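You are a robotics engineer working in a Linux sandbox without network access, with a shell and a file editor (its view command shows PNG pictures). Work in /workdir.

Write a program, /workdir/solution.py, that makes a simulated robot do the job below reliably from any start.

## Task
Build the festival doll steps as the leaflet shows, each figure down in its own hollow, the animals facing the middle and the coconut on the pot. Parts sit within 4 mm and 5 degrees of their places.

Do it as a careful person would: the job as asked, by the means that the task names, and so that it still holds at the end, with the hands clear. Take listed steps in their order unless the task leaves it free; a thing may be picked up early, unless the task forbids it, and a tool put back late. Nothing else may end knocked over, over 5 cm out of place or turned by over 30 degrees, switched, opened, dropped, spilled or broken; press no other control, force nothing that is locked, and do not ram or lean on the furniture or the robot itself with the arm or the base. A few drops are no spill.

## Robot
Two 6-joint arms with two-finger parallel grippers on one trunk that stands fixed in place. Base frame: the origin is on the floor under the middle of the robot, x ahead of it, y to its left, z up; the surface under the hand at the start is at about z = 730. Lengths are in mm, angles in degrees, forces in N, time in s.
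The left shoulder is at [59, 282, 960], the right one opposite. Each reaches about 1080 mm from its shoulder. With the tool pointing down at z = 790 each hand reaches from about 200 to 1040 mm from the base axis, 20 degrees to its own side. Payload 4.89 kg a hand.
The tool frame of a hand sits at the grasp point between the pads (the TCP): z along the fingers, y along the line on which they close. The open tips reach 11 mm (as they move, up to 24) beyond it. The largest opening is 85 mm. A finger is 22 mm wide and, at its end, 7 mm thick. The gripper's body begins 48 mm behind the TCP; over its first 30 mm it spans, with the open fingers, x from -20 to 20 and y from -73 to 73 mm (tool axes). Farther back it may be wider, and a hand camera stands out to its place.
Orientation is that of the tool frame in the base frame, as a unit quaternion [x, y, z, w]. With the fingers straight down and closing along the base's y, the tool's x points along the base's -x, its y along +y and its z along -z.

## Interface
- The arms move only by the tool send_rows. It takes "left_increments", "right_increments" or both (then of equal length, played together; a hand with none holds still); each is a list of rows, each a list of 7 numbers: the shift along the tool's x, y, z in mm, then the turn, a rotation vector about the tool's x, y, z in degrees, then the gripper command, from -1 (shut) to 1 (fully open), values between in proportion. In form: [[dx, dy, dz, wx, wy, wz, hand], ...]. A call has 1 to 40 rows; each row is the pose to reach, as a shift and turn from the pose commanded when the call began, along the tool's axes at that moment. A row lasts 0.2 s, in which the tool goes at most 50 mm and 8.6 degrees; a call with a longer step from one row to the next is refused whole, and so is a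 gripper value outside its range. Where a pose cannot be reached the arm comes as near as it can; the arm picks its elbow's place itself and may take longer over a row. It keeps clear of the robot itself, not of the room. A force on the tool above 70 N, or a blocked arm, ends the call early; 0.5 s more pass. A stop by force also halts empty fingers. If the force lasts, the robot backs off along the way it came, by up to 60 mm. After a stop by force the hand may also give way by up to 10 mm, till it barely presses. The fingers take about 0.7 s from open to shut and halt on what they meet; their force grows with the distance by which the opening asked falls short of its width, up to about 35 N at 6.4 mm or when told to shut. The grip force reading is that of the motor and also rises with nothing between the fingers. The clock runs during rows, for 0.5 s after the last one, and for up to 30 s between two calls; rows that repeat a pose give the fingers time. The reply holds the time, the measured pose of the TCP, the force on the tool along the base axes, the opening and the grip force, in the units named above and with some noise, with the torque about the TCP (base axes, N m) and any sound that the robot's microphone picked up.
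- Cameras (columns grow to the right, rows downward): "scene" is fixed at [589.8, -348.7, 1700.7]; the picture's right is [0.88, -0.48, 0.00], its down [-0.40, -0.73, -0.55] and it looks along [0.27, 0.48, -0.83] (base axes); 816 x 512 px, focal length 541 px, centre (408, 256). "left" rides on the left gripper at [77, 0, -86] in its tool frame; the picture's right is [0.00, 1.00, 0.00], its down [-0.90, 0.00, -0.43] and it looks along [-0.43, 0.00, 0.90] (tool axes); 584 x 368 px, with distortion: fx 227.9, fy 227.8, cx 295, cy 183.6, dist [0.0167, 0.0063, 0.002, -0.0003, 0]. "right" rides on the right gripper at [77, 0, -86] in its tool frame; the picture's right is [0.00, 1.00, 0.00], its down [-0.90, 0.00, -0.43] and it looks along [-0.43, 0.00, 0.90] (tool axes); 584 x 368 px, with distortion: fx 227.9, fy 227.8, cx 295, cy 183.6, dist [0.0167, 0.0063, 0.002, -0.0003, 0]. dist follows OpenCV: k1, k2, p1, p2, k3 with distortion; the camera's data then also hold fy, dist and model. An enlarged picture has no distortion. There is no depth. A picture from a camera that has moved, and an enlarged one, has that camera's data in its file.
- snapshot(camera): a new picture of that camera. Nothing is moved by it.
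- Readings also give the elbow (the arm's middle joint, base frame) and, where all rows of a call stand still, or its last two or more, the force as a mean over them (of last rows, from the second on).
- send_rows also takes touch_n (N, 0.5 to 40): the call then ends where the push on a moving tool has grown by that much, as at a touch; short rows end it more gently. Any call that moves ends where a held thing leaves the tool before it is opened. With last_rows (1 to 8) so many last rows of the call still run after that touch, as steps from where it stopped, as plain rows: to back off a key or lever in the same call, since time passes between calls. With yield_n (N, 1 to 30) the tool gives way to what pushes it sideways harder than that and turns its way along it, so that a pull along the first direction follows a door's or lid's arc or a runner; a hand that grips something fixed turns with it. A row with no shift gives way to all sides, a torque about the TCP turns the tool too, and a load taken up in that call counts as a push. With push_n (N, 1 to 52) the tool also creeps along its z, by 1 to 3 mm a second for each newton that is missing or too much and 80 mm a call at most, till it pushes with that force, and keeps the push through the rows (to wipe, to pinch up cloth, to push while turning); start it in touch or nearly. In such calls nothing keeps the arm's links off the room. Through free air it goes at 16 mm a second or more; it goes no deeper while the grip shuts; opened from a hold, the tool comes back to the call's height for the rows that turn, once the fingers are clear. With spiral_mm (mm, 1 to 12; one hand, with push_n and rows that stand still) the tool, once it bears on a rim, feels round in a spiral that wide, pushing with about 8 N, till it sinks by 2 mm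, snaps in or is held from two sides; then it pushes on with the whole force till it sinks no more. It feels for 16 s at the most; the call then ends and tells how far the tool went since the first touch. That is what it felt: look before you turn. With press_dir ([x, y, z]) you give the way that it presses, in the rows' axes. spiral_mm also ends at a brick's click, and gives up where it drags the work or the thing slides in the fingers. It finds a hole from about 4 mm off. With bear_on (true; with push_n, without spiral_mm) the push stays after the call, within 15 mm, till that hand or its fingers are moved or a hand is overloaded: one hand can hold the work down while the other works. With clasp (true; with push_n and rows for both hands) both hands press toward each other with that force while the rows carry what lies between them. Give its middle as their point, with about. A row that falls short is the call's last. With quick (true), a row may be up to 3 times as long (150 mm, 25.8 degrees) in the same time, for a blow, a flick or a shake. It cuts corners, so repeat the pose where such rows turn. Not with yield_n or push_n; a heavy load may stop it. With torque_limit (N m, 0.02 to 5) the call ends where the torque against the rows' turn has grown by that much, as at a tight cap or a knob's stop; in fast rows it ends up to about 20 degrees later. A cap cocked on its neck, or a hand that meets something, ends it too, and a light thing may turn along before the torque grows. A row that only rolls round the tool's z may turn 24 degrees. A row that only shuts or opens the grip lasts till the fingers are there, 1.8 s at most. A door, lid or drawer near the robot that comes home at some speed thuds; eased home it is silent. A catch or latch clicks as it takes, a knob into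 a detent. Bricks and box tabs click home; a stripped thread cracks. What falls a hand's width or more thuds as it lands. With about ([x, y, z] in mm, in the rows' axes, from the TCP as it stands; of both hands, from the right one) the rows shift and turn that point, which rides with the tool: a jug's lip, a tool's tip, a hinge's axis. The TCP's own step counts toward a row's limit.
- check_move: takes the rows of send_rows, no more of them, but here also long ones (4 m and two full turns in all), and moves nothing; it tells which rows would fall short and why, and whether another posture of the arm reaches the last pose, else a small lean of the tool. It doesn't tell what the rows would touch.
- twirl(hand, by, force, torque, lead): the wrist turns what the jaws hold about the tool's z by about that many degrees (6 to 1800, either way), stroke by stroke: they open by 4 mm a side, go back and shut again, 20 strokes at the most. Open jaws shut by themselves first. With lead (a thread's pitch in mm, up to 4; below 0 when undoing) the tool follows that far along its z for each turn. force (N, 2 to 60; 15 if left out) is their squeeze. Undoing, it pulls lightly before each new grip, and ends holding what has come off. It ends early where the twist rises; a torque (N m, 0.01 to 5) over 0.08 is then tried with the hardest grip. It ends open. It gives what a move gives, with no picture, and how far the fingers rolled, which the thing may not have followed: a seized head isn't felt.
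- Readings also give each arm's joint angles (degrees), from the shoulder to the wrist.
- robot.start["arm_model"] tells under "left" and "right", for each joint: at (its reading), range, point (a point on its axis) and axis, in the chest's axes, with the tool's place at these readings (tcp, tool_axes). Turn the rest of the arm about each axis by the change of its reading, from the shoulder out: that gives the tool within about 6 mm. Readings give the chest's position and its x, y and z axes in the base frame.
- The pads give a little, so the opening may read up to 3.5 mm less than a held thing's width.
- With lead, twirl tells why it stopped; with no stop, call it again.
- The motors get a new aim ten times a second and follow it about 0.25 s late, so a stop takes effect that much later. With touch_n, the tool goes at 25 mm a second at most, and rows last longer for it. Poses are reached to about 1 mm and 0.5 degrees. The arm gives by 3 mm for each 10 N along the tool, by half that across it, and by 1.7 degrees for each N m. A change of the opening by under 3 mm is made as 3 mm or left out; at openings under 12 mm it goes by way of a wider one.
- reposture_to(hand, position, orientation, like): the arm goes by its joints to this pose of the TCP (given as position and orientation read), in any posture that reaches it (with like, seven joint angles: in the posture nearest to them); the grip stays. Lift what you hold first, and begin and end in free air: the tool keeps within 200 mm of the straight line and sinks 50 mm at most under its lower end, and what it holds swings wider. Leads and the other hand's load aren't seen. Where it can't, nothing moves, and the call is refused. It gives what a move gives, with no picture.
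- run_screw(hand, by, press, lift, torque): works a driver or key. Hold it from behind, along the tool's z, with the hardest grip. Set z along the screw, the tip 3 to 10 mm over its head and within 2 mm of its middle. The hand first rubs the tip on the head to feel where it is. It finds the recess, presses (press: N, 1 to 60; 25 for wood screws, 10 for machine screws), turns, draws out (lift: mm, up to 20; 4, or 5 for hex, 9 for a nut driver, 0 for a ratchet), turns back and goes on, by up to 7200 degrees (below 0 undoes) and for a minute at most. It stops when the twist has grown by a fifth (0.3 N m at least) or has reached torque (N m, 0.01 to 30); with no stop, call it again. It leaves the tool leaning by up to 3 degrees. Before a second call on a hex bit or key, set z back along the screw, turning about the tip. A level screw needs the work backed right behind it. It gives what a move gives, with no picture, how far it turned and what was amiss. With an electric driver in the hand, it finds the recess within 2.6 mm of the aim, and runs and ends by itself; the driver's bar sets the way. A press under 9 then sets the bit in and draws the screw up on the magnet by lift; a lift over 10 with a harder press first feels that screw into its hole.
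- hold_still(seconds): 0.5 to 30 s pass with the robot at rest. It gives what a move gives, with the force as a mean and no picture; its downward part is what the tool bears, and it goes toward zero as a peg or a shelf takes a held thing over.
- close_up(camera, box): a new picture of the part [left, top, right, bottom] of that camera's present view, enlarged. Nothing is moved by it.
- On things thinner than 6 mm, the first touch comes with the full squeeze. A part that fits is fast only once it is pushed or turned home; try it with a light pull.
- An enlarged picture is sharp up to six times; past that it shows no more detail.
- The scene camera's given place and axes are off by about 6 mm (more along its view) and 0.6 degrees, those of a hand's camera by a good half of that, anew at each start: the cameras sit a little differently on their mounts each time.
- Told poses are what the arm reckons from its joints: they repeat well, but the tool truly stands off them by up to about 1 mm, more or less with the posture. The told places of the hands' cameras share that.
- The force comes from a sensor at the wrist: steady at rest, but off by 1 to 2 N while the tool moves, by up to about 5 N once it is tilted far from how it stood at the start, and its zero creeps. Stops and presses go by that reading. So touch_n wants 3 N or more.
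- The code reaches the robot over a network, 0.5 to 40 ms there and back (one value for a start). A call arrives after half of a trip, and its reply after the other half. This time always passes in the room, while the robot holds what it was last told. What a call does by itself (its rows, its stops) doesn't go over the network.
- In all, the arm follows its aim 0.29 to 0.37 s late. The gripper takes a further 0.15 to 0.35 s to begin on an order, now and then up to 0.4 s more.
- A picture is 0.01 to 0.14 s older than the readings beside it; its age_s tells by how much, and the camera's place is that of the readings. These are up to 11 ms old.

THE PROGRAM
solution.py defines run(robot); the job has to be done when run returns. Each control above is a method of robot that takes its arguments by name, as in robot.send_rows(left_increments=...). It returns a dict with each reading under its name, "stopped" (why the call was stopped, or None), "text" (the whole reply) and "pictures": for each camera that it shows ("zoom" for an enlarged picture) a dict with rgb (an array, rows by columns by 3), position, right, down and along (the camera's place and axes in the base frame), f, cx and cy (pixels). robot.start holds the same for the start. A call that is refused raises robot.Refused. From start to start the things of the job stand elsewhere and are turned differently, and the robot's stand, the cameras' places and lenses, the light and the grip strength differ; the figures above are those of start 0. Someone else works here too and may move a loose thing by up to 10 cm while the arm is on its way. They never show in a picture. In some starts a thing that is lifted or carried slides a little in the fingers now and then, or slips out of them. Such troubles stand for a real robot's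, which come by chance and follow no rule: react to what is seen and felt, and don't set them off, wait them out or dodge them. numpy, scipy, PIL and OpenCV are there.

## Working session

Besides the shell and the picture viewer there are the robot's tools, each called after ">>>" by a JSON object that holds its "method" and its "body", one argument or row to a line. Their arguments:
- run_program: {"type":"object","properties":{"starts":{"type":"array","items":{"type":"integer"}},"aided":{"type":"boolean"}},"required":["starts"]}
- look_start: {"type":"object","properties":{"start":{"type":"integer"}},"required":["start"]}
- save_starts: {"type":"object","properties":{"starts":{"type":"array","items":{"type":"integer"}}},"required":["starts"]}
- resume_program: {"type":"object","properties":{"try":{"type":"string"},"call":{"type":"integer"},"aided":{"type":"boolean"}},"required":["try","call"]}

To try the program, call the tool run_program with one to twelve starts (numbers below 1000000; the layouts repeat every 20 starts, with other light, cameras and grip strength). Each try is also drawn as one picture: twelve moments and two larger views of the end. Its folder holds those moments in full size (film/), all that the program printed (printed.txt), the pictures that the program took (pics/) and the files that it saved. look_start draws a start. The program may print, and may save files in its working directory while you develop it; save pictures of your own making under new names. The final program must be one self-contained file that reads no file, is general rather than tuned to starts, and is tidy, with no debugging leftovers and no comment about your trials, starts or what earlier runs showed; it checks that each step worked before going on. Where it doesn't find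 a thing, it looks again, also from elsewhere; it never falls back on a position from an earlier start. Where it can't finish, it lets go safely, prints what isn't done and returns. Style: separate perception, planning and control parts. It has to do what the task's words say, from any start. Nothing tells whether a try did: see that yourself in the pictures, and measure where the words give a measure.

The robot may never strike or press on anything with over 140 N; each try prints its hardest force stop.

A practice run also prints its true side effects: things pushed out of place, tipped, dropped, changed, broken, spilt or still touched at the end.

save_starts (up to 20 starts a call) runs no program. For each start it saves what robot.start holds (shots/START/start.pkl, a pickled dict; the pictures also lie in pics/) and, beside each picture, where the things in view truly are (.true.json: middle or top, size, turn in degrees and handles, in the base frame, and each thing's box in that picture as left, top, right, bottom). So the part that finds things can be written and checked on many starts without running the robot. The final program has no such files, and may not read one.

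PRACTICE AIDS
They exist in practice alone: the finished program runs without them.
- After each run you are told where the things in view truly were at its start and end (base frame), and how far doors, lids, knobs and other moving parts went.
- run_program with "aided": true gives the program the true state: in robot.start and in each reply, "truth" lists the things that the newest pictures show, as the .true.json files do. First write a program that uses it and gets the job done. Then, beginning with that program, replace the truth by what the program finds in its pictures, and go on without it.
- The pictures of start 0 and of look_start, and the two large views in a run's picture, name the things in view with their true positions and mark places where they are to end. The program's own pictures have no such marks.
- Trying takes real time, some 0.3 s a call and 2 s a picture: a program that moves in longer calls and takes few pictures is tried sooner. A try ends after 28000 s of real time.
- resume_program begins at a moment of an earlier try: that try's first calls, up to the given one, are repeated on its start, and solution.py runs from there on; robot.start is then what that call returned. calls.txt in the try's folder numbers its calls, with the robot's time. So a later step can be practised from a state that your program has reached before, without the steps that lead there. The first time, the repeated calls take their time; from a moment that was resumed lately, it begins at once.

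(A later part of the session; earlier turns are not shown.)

View /workdir/view/a.png

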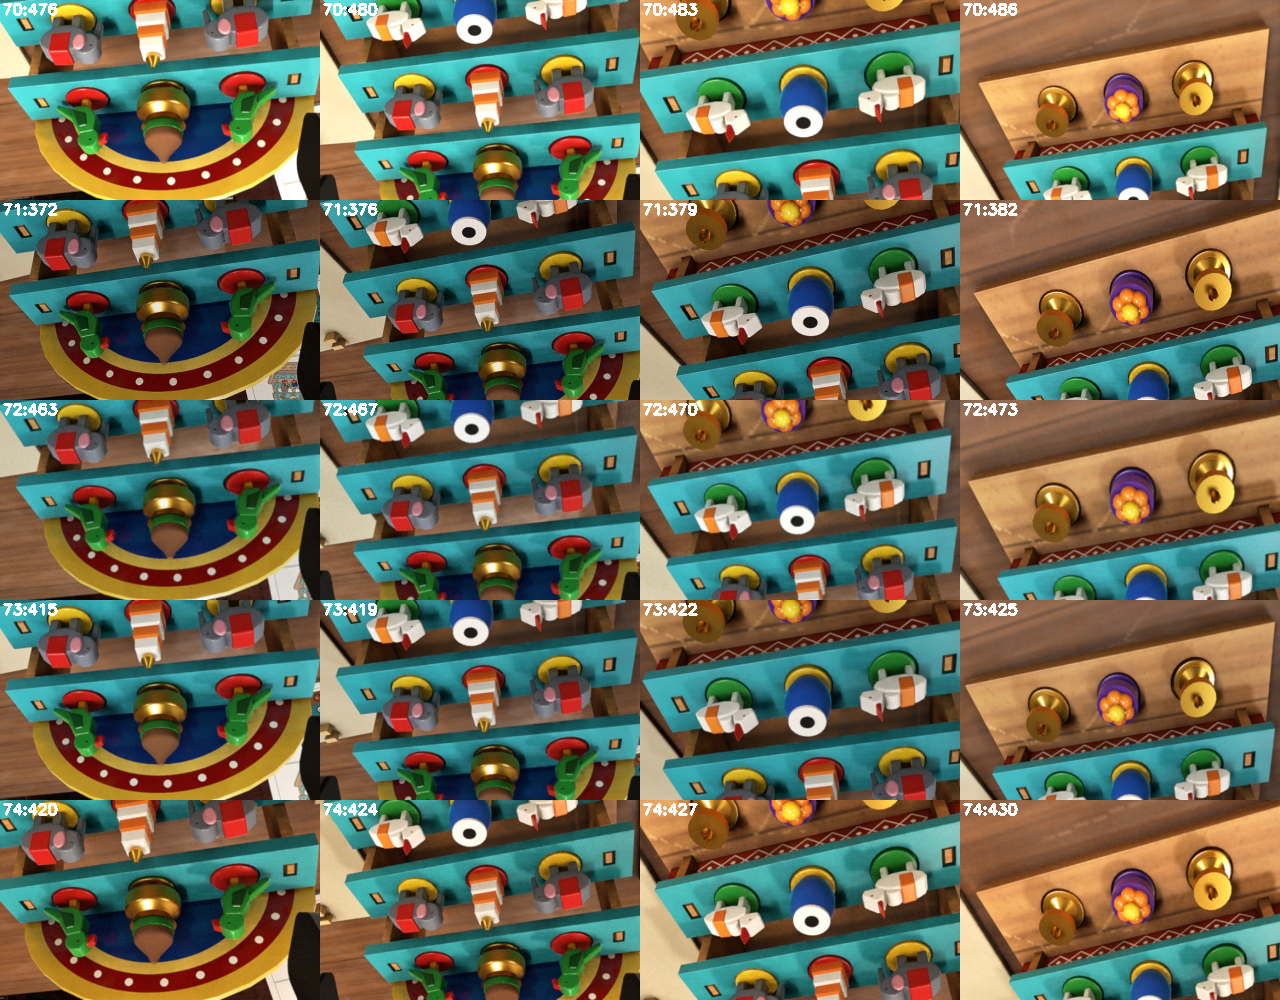

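View /workdir/view/b.png

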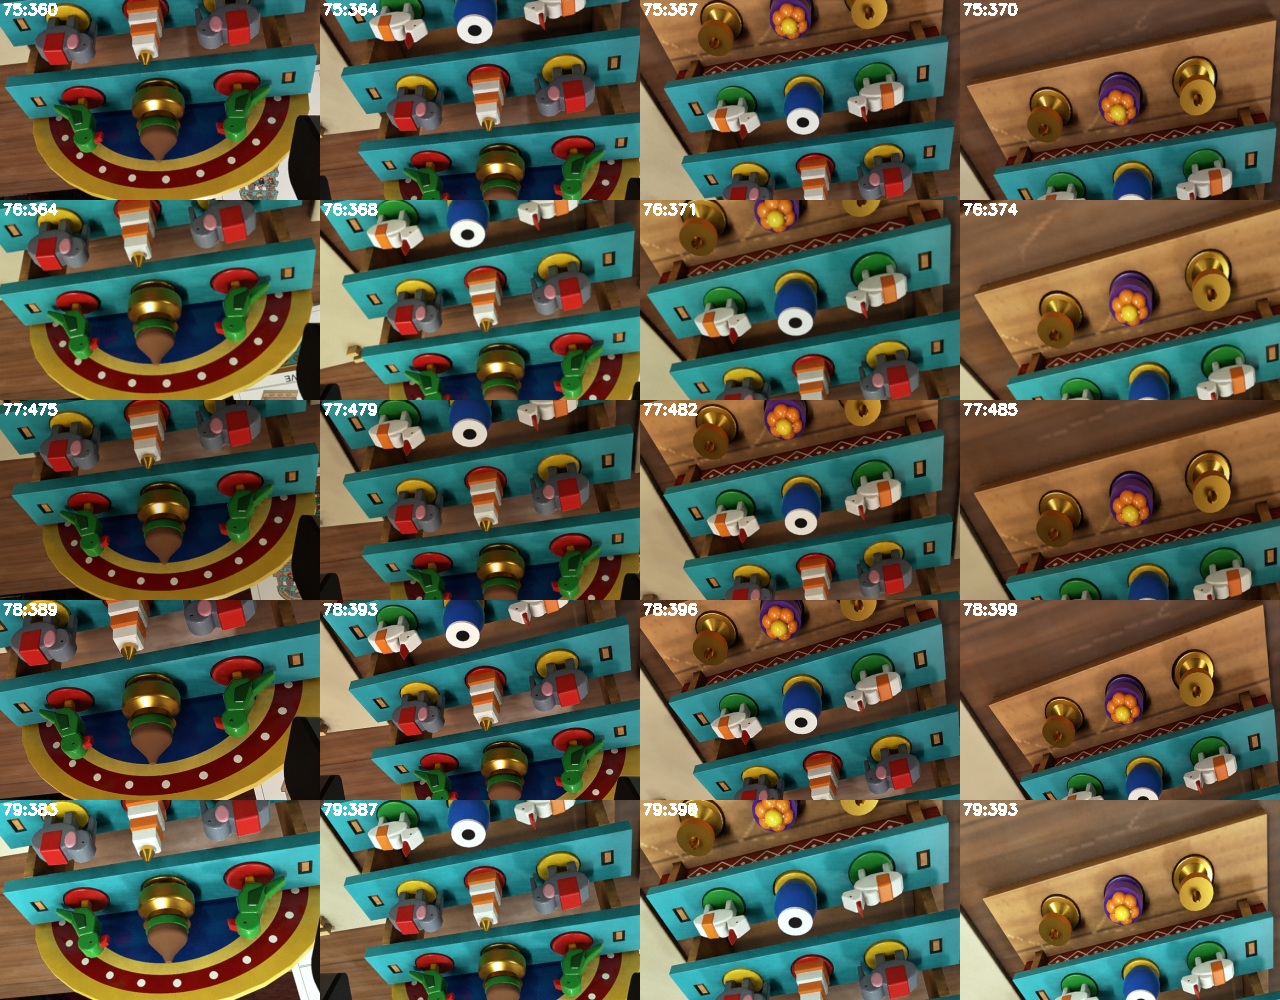

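```bash
cd /workdir && awk '{c=substr($2,2)+0} c>=40&&c<=185' runs/024_start77/log.txt | cut -c1-230
```

```text
 105.6 c40    look 23 left f251
 105.6 c40    locate side True 0.62 [-0.2 -0.1 0.7 0.1 0.1 0.1] (917.9 498.1 736.8 y-91.6 l0.3) 
 105.6 c41    look 24 left f233
 105.6 c41    gone [] 
 109.6 c42    slide left True {'touch_n': 6} err [-0.2 0.4 0.1 -0.1 -0.3 0.3] F [0.0, 0.4, 0.0] w23.9
 111.0 c43    close True w8.0/8.0 [-0.2, 0.5, 0.5]
 112.2 c44   slide left True  err [-0.3 0.5 -0.5 0.0 -0.2 -0.2] F [0.5, 0.0, -0.8] w8.0
 112.2 c44   put
 117.7 c45    travel left 3 (851 329 851 t10 a-0) e74 err0.5
 120.3 c46    travel right 2 (663 48 1037 t35 a44) e91 err0.6
 120.3 c47    look 25 left f233
 120.3 c48    look 26 right f658
 120.3 c48    inhand True 0.52 [-0.5 -0.5 -1.1 -0.3 0.4 0.1]
 120.3 c48    measure [1, 1] 0.71 0.52 held [-0.6 -0.6 -0.9 -0.4 0.4 0.2] seat [0.4 -1.1 -1.3 -0.0 -0.1 -0.3] off [-1.4 11.3 25.8 -0.6 0.5 0.5]
 125.7 c49    slide left False {'touch_n': 9} err [1.6 0.5 16.0 -0.0 -0.2 -0.0] F [-0.1, 0.2, -1.0] w8.0
 127.6 c50    slide left True {'rest': 2} err [-0.0 0.4 0.1 -0.0 -0.2 -0.0] F [-0.3, 0.9, -1.4] w8.0
 127.6 c50    insert False
 129.7 c51    travel right 2 (717 -35 989 t45 a64) e96 err0.1
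 129.7 c52    look 27 left f233
 129.7 c53    look 28 right f772
 129.7 c53    inhand True 0.36 [-1.1 0.2 -2.4 0.3 0.6 0.3]
 129.7 c53    measure [1, 1] 0.64 0.42 held [-1.2 0.5 -2.2 0.6 0.9 0.3] seat [0.1 0.1 -0.1 0.0 0.1 -0.1] off [-1.0 11.9 23.1 0.6 0.6 0.4]
 135.1 c54    slide left False {'touch_n': 9} err [0.5 0.4 14.1 0.4 0.1 -0.0] F [0.3, 1.0, -0.4] w8.0
 137.0 c55    slide left True {'rest': 2} err [-0.2 -0.4 0.2 0.4 0.1 -0.1] F [0.0, -0.2, -1.0] w8.0
 137.0 c55    insert False
 139.7 c56    travel right 2 (588 132 1013 t40 a19) e92 err0.5
 139.7 c57    look 29 left f233
 139.7 c58    look 30 right f604
 139.7 c58    inhand True 0.57 [0.2 0.9 3.5 -0.1 -0.2 -0.2]
 139.7 c58    measure [1, 1] 0.69 0.57 held [0.2 1.0 3.7 0.0 -0.3 -0.3] seat [-0.2 0.2 -0.2 -0.1 -0.1 0.1] off [0.7 12.0 29.1 0.5 -0.1 -0.5]
 144.1 c59    slide left False {'touch_n': 9} err [0.5 -0.3 18.7 -0.2 -0.5 0.1] F [-0.6, 0.0, 0.7] w8.0
 145.7 c60    slide left True {'rest': 2} err [0.5 0.1 -0.6 -0.0 -0.2 0.1] F [-0.1, 0.0, -1.1] w8.0
 145.7 c60    insert False
 148.0 c61    travel right 2 (693 78 1075 t25 a45) e71 err0.4
 148.0 c62    look 31 left f233
 148.0 c63    look 32 right f633
 148.0 c63    inhand True 0.46 [-0.8 -0.8 0.0 0.3 0.3 -0.2]
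 148.0 c63    measure [1, 1] 0.67 0.45 held [-0.9 -1.1 0.2 0.1 0.3 -0.4] seat [0.1 -0.4 -0.1 -0.1 -0.1 -0.0] off [0.3 10.3 24.8 0.2 0.2 -0.3]
 152.7 c64    slide left False {'touch_n': 9} err [-0.6 -0.2 16.0 -0.1 -0.4 0.1] F [-0.7, 0.4, -1.3] w8.0
 154.5 c65    slide left True {'rest': 2} err [0.8 -0.3 0.4 0.2 0.2 0.0] F [-0.5, 0.3, -1.6] w8.0
 154.5 c65    insert False
 154.5 c65    inspect
 154.5 c65    TROUBLE put the side does not go into its place
 154.5 c65   put
 156.0 c66    travel left 2 (852 329 848 t11 a-0) e75 err0.6
 157.6 c67    travel right 2 (662 48 1035 t35 a44) e92 err0.8
 157.6 c68    look 33 left f233
 157.6 c69    look 34 right f660
 157.6 c69    inhand True 0.51 [0.6 -0.2 0.4 -0.3 -0.3 -0.1]
 157.6 c69    measure [1, 1] 0.69 0.51 held [0.5 -0.2 0.4 -0.3 -0.2 -0.1] seat [0.9 0.4 -0.1 0.0 0.0 -0.1] off [0.0 11.0 25.3 -0.1 -0.1 0.1]
 162.8 c70    slide left False {'touch_n': 9} err [-0.5 -0.2 10.4 0.0 -0.2 -0.0] F [-0.8, 0.8, 0.2] w8.0
 164.6 c71    slide left True {'rest': 2} err [0.1 -0.1 -0.0 0.0 -0.2 -0.0] F [-0.2, 0.1, -1.9] w8.0
 164.6 c71    insert False
 166.7 c72    travel right 2 (717 -35 989 t45 a64) e96 err0.7
 166.7 c73    look 35 left f233
 166.7 c74    look 36 right f776
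 166.7 c74    inhand True 0.4 [4.1 0.4 1.1 0.2 -4.0 0.3]
 166.7 c74    measure [1, 1] 0.64 0.38 held [4.0 0.5 1.1 0.2 -3.8 0.3] seat [2.8 0.2 -0.1 0.0 0.0 -0.5] off [1.7 11.3 26.2 0.2 -4.0 0.7]
 172.8 c75    slide left False {'touch_n': 9} err [0.5 -0.0 6.3 -0.2 -0.5 0.0] F [-1.5, 0.9, 0.8] w8.0
 172.8 c75    insert True
 175.7 c77    slide left True {'rest': 1} err [0.2 -0.0 -0.7 -0.0 -0.0 0.0] F [-0.6, 0.7, -0.5] w14.1
 175.7 c78    look 37 left f233
 175.7 c79    look 38 right f822
 175.7 c79    seated left side True 0.46 seat [0.1 -0.5 -0.1 -0.0 -0.0 -0.1] off [0.3 0.4 0.1 0.5 -0.5 0.4] 
 175.7 c79  ==== FILL right side cpu76
 175.7 c79   reach left side (957 505 816 t0 a50) w 8 g0.0
 183.2 c80    travel left 4 (956 504 867 t0 a0) e20 err0.7
 183.2 c81    look 39 left f233
 183.2 c81    locate side True 0.62 [-0.2 0.2 0.8 0.1 0.1 0.1] (956.2 497.0 737.1 y-91.8 l0.2) 
 183.2 c82    look 40 left f233
 183.2 c82    gone [] 
 187.0 c83    slide left True {'touch_n': 6} err [-0.0 -0.5 -0.3 -0.1 -0.1 -0.0] F [-0.4, 0.0, 0.0] w23.9
 188.2 c84    close True w8.0/8.0 [-0.2, 0.0, 0.0]
 189.4 c85   slide left True  err [-0.1 -0.5 -0.6 -0.1 -0.1 -0.0] F [-0.2, 1.0, -1.5] w8.0
 189.4 c85   put
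 197.2 c86    travel left 4 (856 133 840 t0 a-91) e48 err0.5
 199.3 c87    travel right 2 (664 48 1034 t35 a44) e92 err0.7
 199.3 c88    look 41 left f233
 199.3 c89    look 42 right f490
 199.3 c89    inhand True 0.51 [0.8 0.3 1.4 0.3 -1.2 0.2]
 199.3 c89    measure [1, 1] 0.57 0.51 held [0.8 0.4 1.6 0.4 -1.3 0.1] seat [1.0 -0.1 -0.3 0.2 0.0 0.1] off [-0.4 11.3 27.1 -0.2 -1.2 -0.2]
 205.3 c90    slide left False {'touch_n': 9} err [-0.1 0.3 7.0 -0.1 0.1 -0.1] F [-0.7, 0.6, 0.8] w8.0
 205.3 c90    insert True
 209.0 c92    slide left True {'rest': 1} err [-0.4 -0.3 0.1 -0.1 0.1 -0.1] F [0.2, 0.2, -0.5] w14.1
 209.0 c93    look 43 left f233
 209.0 c94    look 44 right f521
 209.0 c94    seated right side True 0.58 seat [-0.1 0.3 0.2 -0.1 0.0 -0.0] off [0.7 0.5 -0.4 0.2 -0.3 0.2] 
 209.0 c94  ==== FILL arch cpu83
 209.0 c94   reach right arch (948 -125 845 t30 a84) w 7 g1.0
 213.9 c95    travel right 2 (945 -148 887 t30 a84) e32 err0.5
 213.9 c96    look 45 right f297
 213.9 c96    locate arch True 0.56 [0.6 1.9 -0.5 -0.0 0.1 -0.0] (952.3 -92.9 738.4 y-5.3 l0.4) 
 213.9 c97    look 46 right f233
 213.9 c97    gone [] 
 218.4 c98    slide right True {'touch_n': 6} err [0.8 0.2 -0.0 -0.1 -0.4 0.1] F [-0.1, -4.2, 1.0] w22.9
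 219.6 c99    close True w6.7/7.0 [-0.3, -3.8, 1.2]
 220.8 c100  slide right True  err [0.2 0.2 -0.0 -0.1 -0.4 0.1] F [-0.7, -3.3, 0.3] w6.7
 220.8 c100  hand_over
 224.6 c101   travel right 3 (760 -90 950 t30 a89) e75 err0.4
 224.6 c102   look 47 right f264
 224.6 c102   inhand False 0 [0.0 0.0 0.0 0.0 -0.0 0.0]
 224.6 c102   check_grip w6.7/6.7
 226.7 c103   reach left arch (760 32 917 t30 a-90) w 7 g1.6
 231.9 c104    travel left 3 (760 55 957 t30 a-90) e72 err0.9
 231.9 c105    look 48 left f338
 231.9 c105    locate arch True 0.66 [0.9 -0.9 -0.5 2.3 -0.4 0.2] (761.4 -60.5 842.1 y0.1 l2.5) 
 231.9 c106    look 49 left f233
 231.9 c106    gone [] 
 236.1 c107    slide left True {'touch_n': 6} err [0.4 -0.0 -0.5 -0.1 0.1 0.2] F [0.0, 0.1, 0.9] w23.1
 237.5 c108    close True w6.7/7.0 [-1.1, 0.0, 0.9]
 240.6 c110   slide right True {'rest': 1} err [0.4 -0.5 -0.0 0.1 -0.1 -0.0] F [0.1, -3.7, 1.8] w17.2
 240.6 c110  put
 244.5 c111   travel left 3 (933 310 943 t30 a-91) e29 err0.7
 247.2 c112   travel right 2 (665 48 1035 t35 a44) e91 err0.4
 247.2 c113   look 50 left f234
 247.2 c114   look 51 right f597
 247.2 c114   inhand True 0.37 [-0.1 -2.6 -1.0 -2.7 0.2 -0.0]
 247.2 c114   measure [1, 1] 0.6 0.37 held [-0.9 -3.4 -0.6 -2.9 0.3 -0.4] seat [0.2 -0.4 -1.5 -0.3 0.4 -0.1] off [-10.1 -2.8 38.2 -2.5 0.0 -0.2]
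 254.7 c115   slide left False {'touch_n': 9} err [-0.1 0.4 7.1 -0.7 -0.1 0.3] F [0.3, -0.2, 1.8] w6.7
 254.7 c115   insert True
 257.4 c117   slide left True {'rest': 1} err [-0.6 0.3 -0.3 0.0 -0.0 0.3] F [0.7, 0.5, 0.7] w14.1
 257.4 c118   look 52 left f295
 257.4 c119   look 53 right f664
 257.4 c119   seated arch True 0.37 seat [0.3 1.6 0.2 -0.4 -0.0 -0.0] off [2.6 3.3 3.6 -0.8 0.1 1.3] 
 257.4 c119   TROUBLE put the arch does not sit right
 257.4 c119  reach left arch (944 318 905 t41 a-90) w 7 g2.2
 262.0 c120   travel left 2 (944 348 938 t41 a-90) e22 err0.9
 262.0 c121   look 54 left f352
 262.0 c121   locate arch True 0.43 [-10.2 1.3 0.6 0.0 -0.4 -4.0] (933.3 224.4 835.3 y-3.6 l1.4) 
 262.0 c121   TROUBLE reach_for the arch is not where it was
 262.0 c121  search
 266.5 c122   travel right 2 (481 -440 1030 t0 a90) e116 err0.7
 270.2 c123   travel left 2 (852 244 1021 t5 a-15) e50 err0.7
 270.2 c124   look 55 left f382
 273.2 c125   travel left 2 (830 146 1002 t15 a38) e56 err0.4
 273.2 c126   look 56 left f341
 273.2 c126   gone [] 
 273.2 c126   discover arch (949.6 223.9 830.9 y1.2 l3.3) 0.37 
 273.2 c126   examine
 288.8 c127    travel left 2 (859 245 1063 t20 a-13) e63 err0.4
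 288.8 c128    look 57 left f402
 292.0 c129    travel left 2 (892 154 1063 t20 a53) e20 err0.6
 292.0 c130    look 58 left f321
 297.2 c131    travel left 2 (922 336 1049 t28 a-77) e31 err0.5
 297.2 c132    look 59 left f307
 306.0 c134    travel left 2 (917 232 1082 t16 a-13) e37 err0.7
 306.0 c135    look 60 left f386
 306.0 c135    discover arch (942.1 221.2 838.7 y-0.3 l4.6) 0.45 
 306.0 c135  reach left arch (939 317 906 t34 a-86) w 7 g1.6
 342.5 c137   travel left 2 (938 344 946 t34 a-86) e32 err0.7
 342.5 c138   look 61 left f339
 342.5 c138   locate arch True 0.69 [0.4 1.9 -0.6 1.7 -0.1 0.1] (942.5 223.1 838.1 y-0.2 l3.5) 
 342.5 c139   look 62 left f233
 342.5 c139   gone [] sid0.52
 346.8 c140   slide left True {'touch_n': 6} err [0.4 -0.1 -0.0 0.0 0.1 -0.0] F [0.0, 0.3, 0.1] w22.9
 348.2 c141   close True w6.7/7.0 [-0.4, 0.3, 0.4]
 349.4 c142  slide left True  err [0.0 -0.2 0.3 0.2 0.0 -0.1] F [0.5, 0.2, -1.4] w6.7
 349.4 c142  put
 350.9 c143   travel left 2 (934 312 942 t31 a-92) e26 err0.4
 354.8 c144   travel right 2 (666 48 1034 t35 a44) e91 err0.9
 354.8 c145   look 63 left f234
 354.8 c146   look 64 right f602
 354.8 c146   inhand True 0.39 [-0.5 -1.7 -0.6 -2.6 0.2 -0.2]
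 354.8 c146   measure [1, 1] 0.42 0.36 held [-1.2 -2.2 -0.4 -3.0 0.4 -0.5] seat [0.1 -1.0 -0.3 0.1 0.2 0.1] off [-10.5 -1.4 38.1 -3.1 0.3 -0.8]
 362.9 c147   slide left False {'touch_n': 9} err [-0.4 0.6 6.2 -0.6 -0.2 -0.1] F [-0.4, -0.1, 0.7] w7.1
 362.9 c147   insert True
 366.0 c149   slide left True {'rest': 1} err [0.4 0.0 0.1 0.2 0.0 -0.1] F [-0.2, 0.0, -0.5] w14.1
 366.0 c150   look 65 left f292
 366.0 c151   look 66 right f665
 366.0 c151   seated arch True 0.39 seat [-0.3 0.7 0.1 0.1 -0.1 -0.1] off [1.7 -0.0 6.7 -3.6 -3.2 0.7] 
 366.0 c151   TROUBLE put the arch does not sit right
 366.0 c151  reach left arch (939 316 905 t34 a-86) w 7 g1.6
 371.1 c152   travel left 2 (937 343 944 t34 a-86) e33 err0.5
 371.1 c153   look 67 left f338
 371.1 c153   locate arch True 0.68 [0.2 0.5 0.6 0.7 -0.0 0.1] (942.6 220.0 838.3 y-0.1 l4.4) 
 371.1 c154   look 68 left f233
 371.1 c154   gone [] sid0.48
 375.4 c155   slide left True {'touch_n': 6} err [0.2 0.4 -0.3 -0.3 -0.1 -0.1] F [0.1, 0.3, 0.9] w23.1
 376.6 c156   close True w6.7/7.0 [-0.4, 0.3, 1.1]
 377.8 c157  slide left True  err [0.2 0.1 -0.5 -0.3 0.0 -0.2] F [0.6, 0.5, -0.8] w6.7
 377.8 c157  put
 379.3 c158   travel left 2 (934 313 941 t31 a-92) e27 err0.7
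 379.3 c159   look 69 left f234
 379.3 c160   look 70 right f602
 379.3 c160   inhand True 0.44 [-1.0 -0.6 -0.7 -0.7 0.1 -0.5]
 379.3 c160   measure [1, 1] 0.61 0.43 held [-1.7 -1.2 -0.4 -1.0 0.2 -0.8] seat [0.1 -1.9 -0.3 0.4 0.1 -0.1] off [-9.9 1.0 37.8 -1.4 0.2 -0.4]
 387.4 c161   slide left False {'touch_n': 9} err [-0.7 0.2 7.2 -0.7 -0.1 0.1] F [0.2, 0.4, 1.3] w7.1
 387.4 c161   insert True
 390.5 c163   slide left True {'rest': 1} err [0.1 0.1 -0.2 -0.0 0.1 0.1] F [0.1, 0.0, 0.6] w14.1
 390.5 c164   look 71 left f298
 390.5 c165   look 72 right f660
 390.5 c165   seated arch True 0.4 seat [-0.2 2.1 0.6 -0.6 -0.2 -0.0] off [-3.6 -2.0 7.4 -0.7 -1.0 -0.7] 
 390.5 c165   TROUBLE put the arch does not sit right
 390.5 c165  reach left arch (939 311 910 t31 a-91) w 7 g1.6
 395.1 c166   travel left 2 (939 336 950 t31 a-90) e24 err0.5
 395.1 c167   look 73 left f339
 395.1 c167   locate arch True 0.5 [1.4 6.3 0.5 -0.1 -0.6 0.1] (938.3 224.0 839.2 y-1.6 l2.0) 
 395.1 c168   look 74 left f233
 395.1 c168   gone [] 
 399.7 c169   slide left True {'touch_n': 6} err [0.2 0.3 -0.5 -0.1 0.1 -0.3] F [0.8, 0.3, 0.8] w23.1
 401.1 c170   close True w7.1/7.0 [1.0, 0.5, 0.0]
 402.3 c171  slide left True  err [0.0 -0.1 -0.8 0.1 0.1 -0.1] F [0.4, 0.3, -1.4] w7.1
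 402.3 c171  put
 403.8 c172   travel left 2 (934 313 941 t31 a-91) e28 err0.3
 403.8 c173   look 75 left f234
 403.8 c174   look 76 right f603
 403.8 c174   inhand True 0.36 [0.4 -3.2 -0.6 -1.8 0.1 0.1]
 403.8 c174   measure [1, 1] 0.59 0.33 held [-0.3 -3.8 -0.1 -2.5 0.2 -0.3] seat [-1.0 -1.2 2.6 0.8 -0.6 0.2] off [-8.2 -2.7 35.8 -3.6 0.7 -0.7]
 411.6 c175   slide left True {'touch_n': 9} err [0.3 0.5 3.9 -0.4 -0.1 -0.2] F [0.6, 0.2, 7.2] w6.7
 411.6 c175   insert True
 415.0 c177   slide left True {'rest': 1} err [0.1 0.2 -0.1 -0.0 0.1 -0.0] F [0.3, 0.3, 0.1] w14.1
 415.0 c178   look 77 left f296
 415.0 c179   look 78 right f654
 415.0 c179   seated arch True 0.5 seat [0.6 0.4 -1.7 -0.3 0.4 -0.0] off [-0.1 0.4 -1.0 -0.3 -0.2 0.3] 
 415.0 c179 ==== FILL apron cpu159
 415.0 c179  reach left apron (879 499 768 t0 a65) w 7 g0.0
 423.9 c181   travel left 2 (879 499 804 t1 a81) e58 err0.7
 423.9 c182   look 79 left f243
 423.9 c182   locate apron True 0.71 [-0.7 0.0 0.1 -0.0 -0.0 -0.0] (878.6 499.4 735.5 y-1.8 l0.2) 
 423.9 c183   look 80 left f233
 423.9 c183   gone [] 
 427.2 c184   slide left True {'touch_n': 6} err [0.3 0.4 0.3 -0.1 0.2 0.0] F [-0.1, 1.0, 0.2] w19.1
 428.5 c185   close True w6.7/7.0 [0.2, 0.8, 0.3]
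```

```bash
cd /workdir && ls runs/024_start77/ov | sed -n 20,40p | tr '\n' ' '; sed -n 1,323p src/b_models.py | sed -n 1,200p
```

```text
010.pkl 011.jpg 011.pkl 012.jpg 012.pkl 013.jpg 013.pkl 014.jpg 014.pkl 015.jpg 015.pkl 016.jpg 016.pkl 017.jpg 017.pkl 018.jpg 018.pkl 019.jpg 019.pkl 020.jpg 020.pkl # =============================================================================
# Models of the things, each in a frame of its own with z up from its underside
# =============================================================================

TABLE_Z = 730.0
TRAY_Z = 738.0
BASE_HEIGHT = 18.0
TREAD_HEIGHT = 11.0
GROOVE_X, GROOVE_Y, GROOVE_DEPTH = 24.5, 98.0, 13.0
HOLLOW_RADIUS, HOLLOW_PITCH, HOLLOW_DEPTH = 17.7, 60.0, 6.0
BASE_HOLLOW_X = -92.5
SIDE_STEPS = ((-63.0, 44.0), (-11.0, 84.0), (41.0, 124.0))
APRON_SEAT = (-77.0, 13.5)
ARCH_SEAT = (74.0, 98.0)
COCONUT_SEAT = 28.5
ALL_ROUND = tuple(range(0, 360, 20))


def hollow_rims(x, z):
    return [loop(level(circle(x, k * HOLLOW_PITCH, HOLLOW_RADIUS, 32), z)) for k in (-1, 0, 1)]


def oval(x, z, rx, rz, corners=16):
    return circle(0, 0, 1, corners) * (rx, rz) + (x, z)


def ball(x, y, z, radius):
    a = np.radians(np.arange(-75, 76, 30))
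    return lathe(np.c_[radius * np.cos(a), radius * np.sin(a)], 12) + (x, y, z)


def foot(colour):
    return colour, lathe([(15.8, 0), (16.45, 0.8), (16.45, 7.2), (15.8, 8)])


def crosswise(outline):
    """A 7 mm board that faces along x."""
    return carry(turn(Z, 90), prism(outline, 7))


def notched_foot(depth, height):
    """The lower part of a board with two notches that straddle the sides."""
    end = [(116, 0), (104.2, 0), (102.7, 1.5), (102.7, height), (116, height)]
    bridge = [(102.7, depth), (93.3, depth), (93.3, height), (102.7, height)]
    middle = [(-91.8, 0), (91.8, 0), (93.3, 1.5), (93.3, height), (-93.3, height), (-93.3, 1.5)]
    return [end, bridge, middle] + [[(-y, z) for y, z in part] for part in (end, bridge)]


def base_shape():
    grooves = [loop(level(rectangle(GROOVE_X, s * GROOVE_Y, 175.3, 8.9), BASE_HEIGHT)) for s in (-1, 1)]
    return Shape([("pale", box(-122.5, 122.5, -120, 120, 0, BASE_HEIGHT))],
                 grooves + hollow_rims(BASE_HOLLOW_X, BASE_HEIGHT), spacing=3, tolerance=0.1)


def tread_shape():
    holes = [loop(level(rectangle(0, s * GROOVE_Y, 15.55, 9.5), TREAD_HEIGHT)) for s in (-1, 1)]
    return Shape([("teal", box(-25, 25, -116, 116, 0, TREAD_HEIGHT))], holes + hollow_rims(0, TREAD_HEIGHT), spacing=2.5, tolerance=0.1)


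def side_shape():
    outlines = [[(-87, 0), (-80.85, 0), (-80.85, 42.5), (-82.4, 44), (-87, 44)],
                [(-80.85, 0), (-73.15, 0), (-73.15, 29), (-80.85, 29)],
                [(-73.15, 0), (-36, 0), (-36, 44), (-71.6, 44), (-73.15, 42.5)],
                [(-36, 0), (16, 0), (16, 84), (-36, 84)],
                [(16, 0), (70.15, 0), (70.15, 122.5), (68.6, 124), (16, 124)],
                [(70.15, 0), (77.85, 0), (77.85, 111), (70.15, 111)],
                [(77.85, 0), (87, 0), (87, 124), (79.4, 124), (77.85, 122.5)]]
    tabs = [np.vstack([box(x - 7, x + 7, -4, 4, z, z + 6.5), box(x - 5, x + 5, -2, 2, z + 6.5, z + 9.5)]) for x, z in SIDE_STEPS]
    return Shape([("wood", p) for p in [prism(o, 8) for o in outlines] + tabs], spacing=2.5, tolerance=0.1)


def apron_shape():
    return Shape([("red", crosswise(o)) for o in notched_foot(15.5, 29)], spacing=2.5, tolerance=0.1)


ARCH_BANDS = (("blue", 72.0, 59.5), ("yellow", 83.5, 68.0), ("red", 102.3, 81.5))
ARCH_BANDS_Z = 22.0


def arch_shape():
    a = np.radians(np.arange(0, 181, 12))
    bow = np.c_[116 * np.cos(a), 30 + 85.5 * np.sin(a)]
    a = np.radians(np.arange(0, 181, 4))
    lines = [np.c_[np.full(len(a), -3.5), ry * np.cos(a), ARCH_BANDS_Z + rz * np.sin(a)] for _, ry, rz in ARCH_BANDS]

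    def paint(points, normals, colours):
        for colour, ry, rz in ARCH_BANDS[::-1]:
            inside = np.hypot(points[:, 1] / ry, (points[:, 2] - ARCH_BANDS_Z) / rz) < 1
            colours[inside & (normals[:, 0] < -0.9)] = colour
        return colours

    return Shape([("yellow", crosswise(o)) for o in notched_foot(13, 30) + [bow]], lines, paint, spacing=3)


def parrot_shape():
    return Shape([
        foot("red"),
        ("gold", box(-3, 3, -3, 3, 8, 16)),
        ("green", prism([(-7, 16.5), (3.3, 16.5), (10.3, 25.5), (9.8, 39.3), (-2.2, 39.3), (-8, 25)], 13.8)),
        ("green", prism([(-8.5, 20), (2.5, 23.3), (4, 33.7), (-2.5, 34.2)], 14.8)),
        ("green", prism([(-23, 12), (-23, 15.5), (-8.3, 25.8), (-6, 19.5)], 7.5)),
        ("green", prism(oval(5.9, 44.1, 8, 8), 11.8)),
        ("red", prism([(12, 47.5), (16.5, 45.5), (18.7, 40), (17, 39.5), (12, 40)], 5.7))])


def elephant_shape():
    return Shape([
        foot("yellow"),
        ("grey", box(-13, -6.5, -6.4, 6.4, 8, 22)), ("grey", box(2, 8.4, -6.4, 6.4, 8, 22)),
        ("grey", prism(oval(-3, 31, 16.8, 12.2), 15.4)),
        ("red", box(-11.5, 3, -8.2, 8.2, 26.5, 43.5)),
        ("grey", prism(oval(13.9, 37.2, 9.1, 9.1), 13.7)),
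        ("pink", prism(oval(9.8, 36.4, 4.3, 6.4), 17.6)),
        ("grey", prism([(17.5, 30), (22.5, 34), (23.2, 15), (20.2, 15)], 6.5))])


def cow_shape():
    return Shape([
        foot("green"),
        ("white", box(-13.3, -8.3, -6, 6, 8, 22)), ("white", box(4.3, 9.3, -6, 6, 8, 22)),
        ("white", prism(oval(-3, 28, 17, 9), 13.8)),
        ("orange", box(-11.8, -2.3, -7.5, 7.5, 23, 37.3)),
        ("white", prism(oval(3, 36.2, 5.2, 4.9), 11)),
        ("white", prism([(8.5, 35), (10.5, 44), (16, 44), (23.5, 35), (22, 30.7), (14, 30.7)], 11.2)),
        ("red", prism([(10.5, 44), (14, 44), (11.2, 54), (10.8, 54)], 8))])


def tower_shape():
    tiers = [(colour, np.vstack([box(-a, a, -a, a, z, z), box(-b, b, -b, b, z + 10.25, z + 10.25)]))
             for k, colour in enumerate(("orange", "white", "orange", "white"))
             for z, a, b in [(8 + 10.25 * k, 11.9 - 1.4 * k, 11 - 1.4 * k)]]
    return Shape([foot("red")] + tiers + [("gold", lathe([(4.2, 49), (5, 52), (1, 59)], 12))])


def drum_shape():
    return Shape([
        foot("yellow"),
        ("blue", lathe([(12, 8), (16, 19.7), (16, 32), (12.3, 43.7)])),
        ("white", lathe([(12.6, 43.7), (12.6, 45.7)])),
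        ("dark", lathe([(5.2, 45.7), (5.2, 46.1)], 16))])


def lamp_shape():
    return Shape([
        foot("gold"),
        ("gold", lathe([(12, 8), (4, 14)])),
        ("gold", lathe([(4, 14), (4, 26)], 16)),
        ("gold", lathe([(4, 25.5), (13, 29), (13, 39)])),
        ("gold", lathe([(3, 39), (3.5, 45), (1, 51)], 12))])


def pot_shape():
    return Shape([
        foot("gold"),
        ("gold", lathe([(13.5, 8), (20, 14), (20, 24), (18, 27), (13, 31)])),
        ("gold", lathe([(13, 31), (16, 37)]))], [loop(level(circle(0, 0, 11.5), 37))])


def coconut_shape():
    return Shape([
        ("brown", lathe([(9, 0), (9, 7.5)])),
        ("green", lathe([(13.5, 7.5), (14.2, 14)])),
        ("brown", lathe([(13.3, 12), (13.3, 19), (12.1, 21), (2.3, 32)])),
        ("brown", lathe([(5.9, 25.7), (2, 35)], 16))])


def basket_shape():
    fruit = [("orange", ball(x, y, 30.3, 5.7)) for x, y in circle(0, 0, 8, 6)]
    return Shape([
        foot("purple"),
        ("purple", lathe([(10.5, 8), (16, 15), (16, 27)])),
        ("yellow", ball(0, 0, 38.3, 6))] + fruit)


def tray_shape(width):
    return Shape([("beige", box(-165, 165, -width / 2, width / 2, 0, TRAY_Z - TABLE_Z))], spacing=5, tolerance=0.6)


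def leaflet_shape():
    return Shape([("white", carry(turn(Y, 29), box(0, 2, -213, 213, 0, 306)))], spacing=7, tolerance=2.0)


def blocks_shape(thickness):
    """The small blocks between which a board stands on its tray."""
    return Solids([box(-thickness / 2 - 10, thickness / 2 + 10, y - 9, y + 9, 0, 13) for y in (-62, 62)])


@dataclass
class Pinch:
    """Where the pads may close on a thing: about a point, with the tips so deep past it. In axes that are
    turned by `lie`, the line of closing is turned from y about z, and the tool is tilted from z about that line.
    A tilt of `tilting` adds one to the cost; `play` is how much wider than the thing the fingers may open."""
    point: tuple
    width: float
    depths: tuple
    turns: tuple = (0, 180)
    tilts: tuple = tuple(range(0, 131, 10))
    cost: float = 0.0
    lie: np.ndarray = field(default_factory=lambda: np.eye(4))
    tilting: float = 35.0
```

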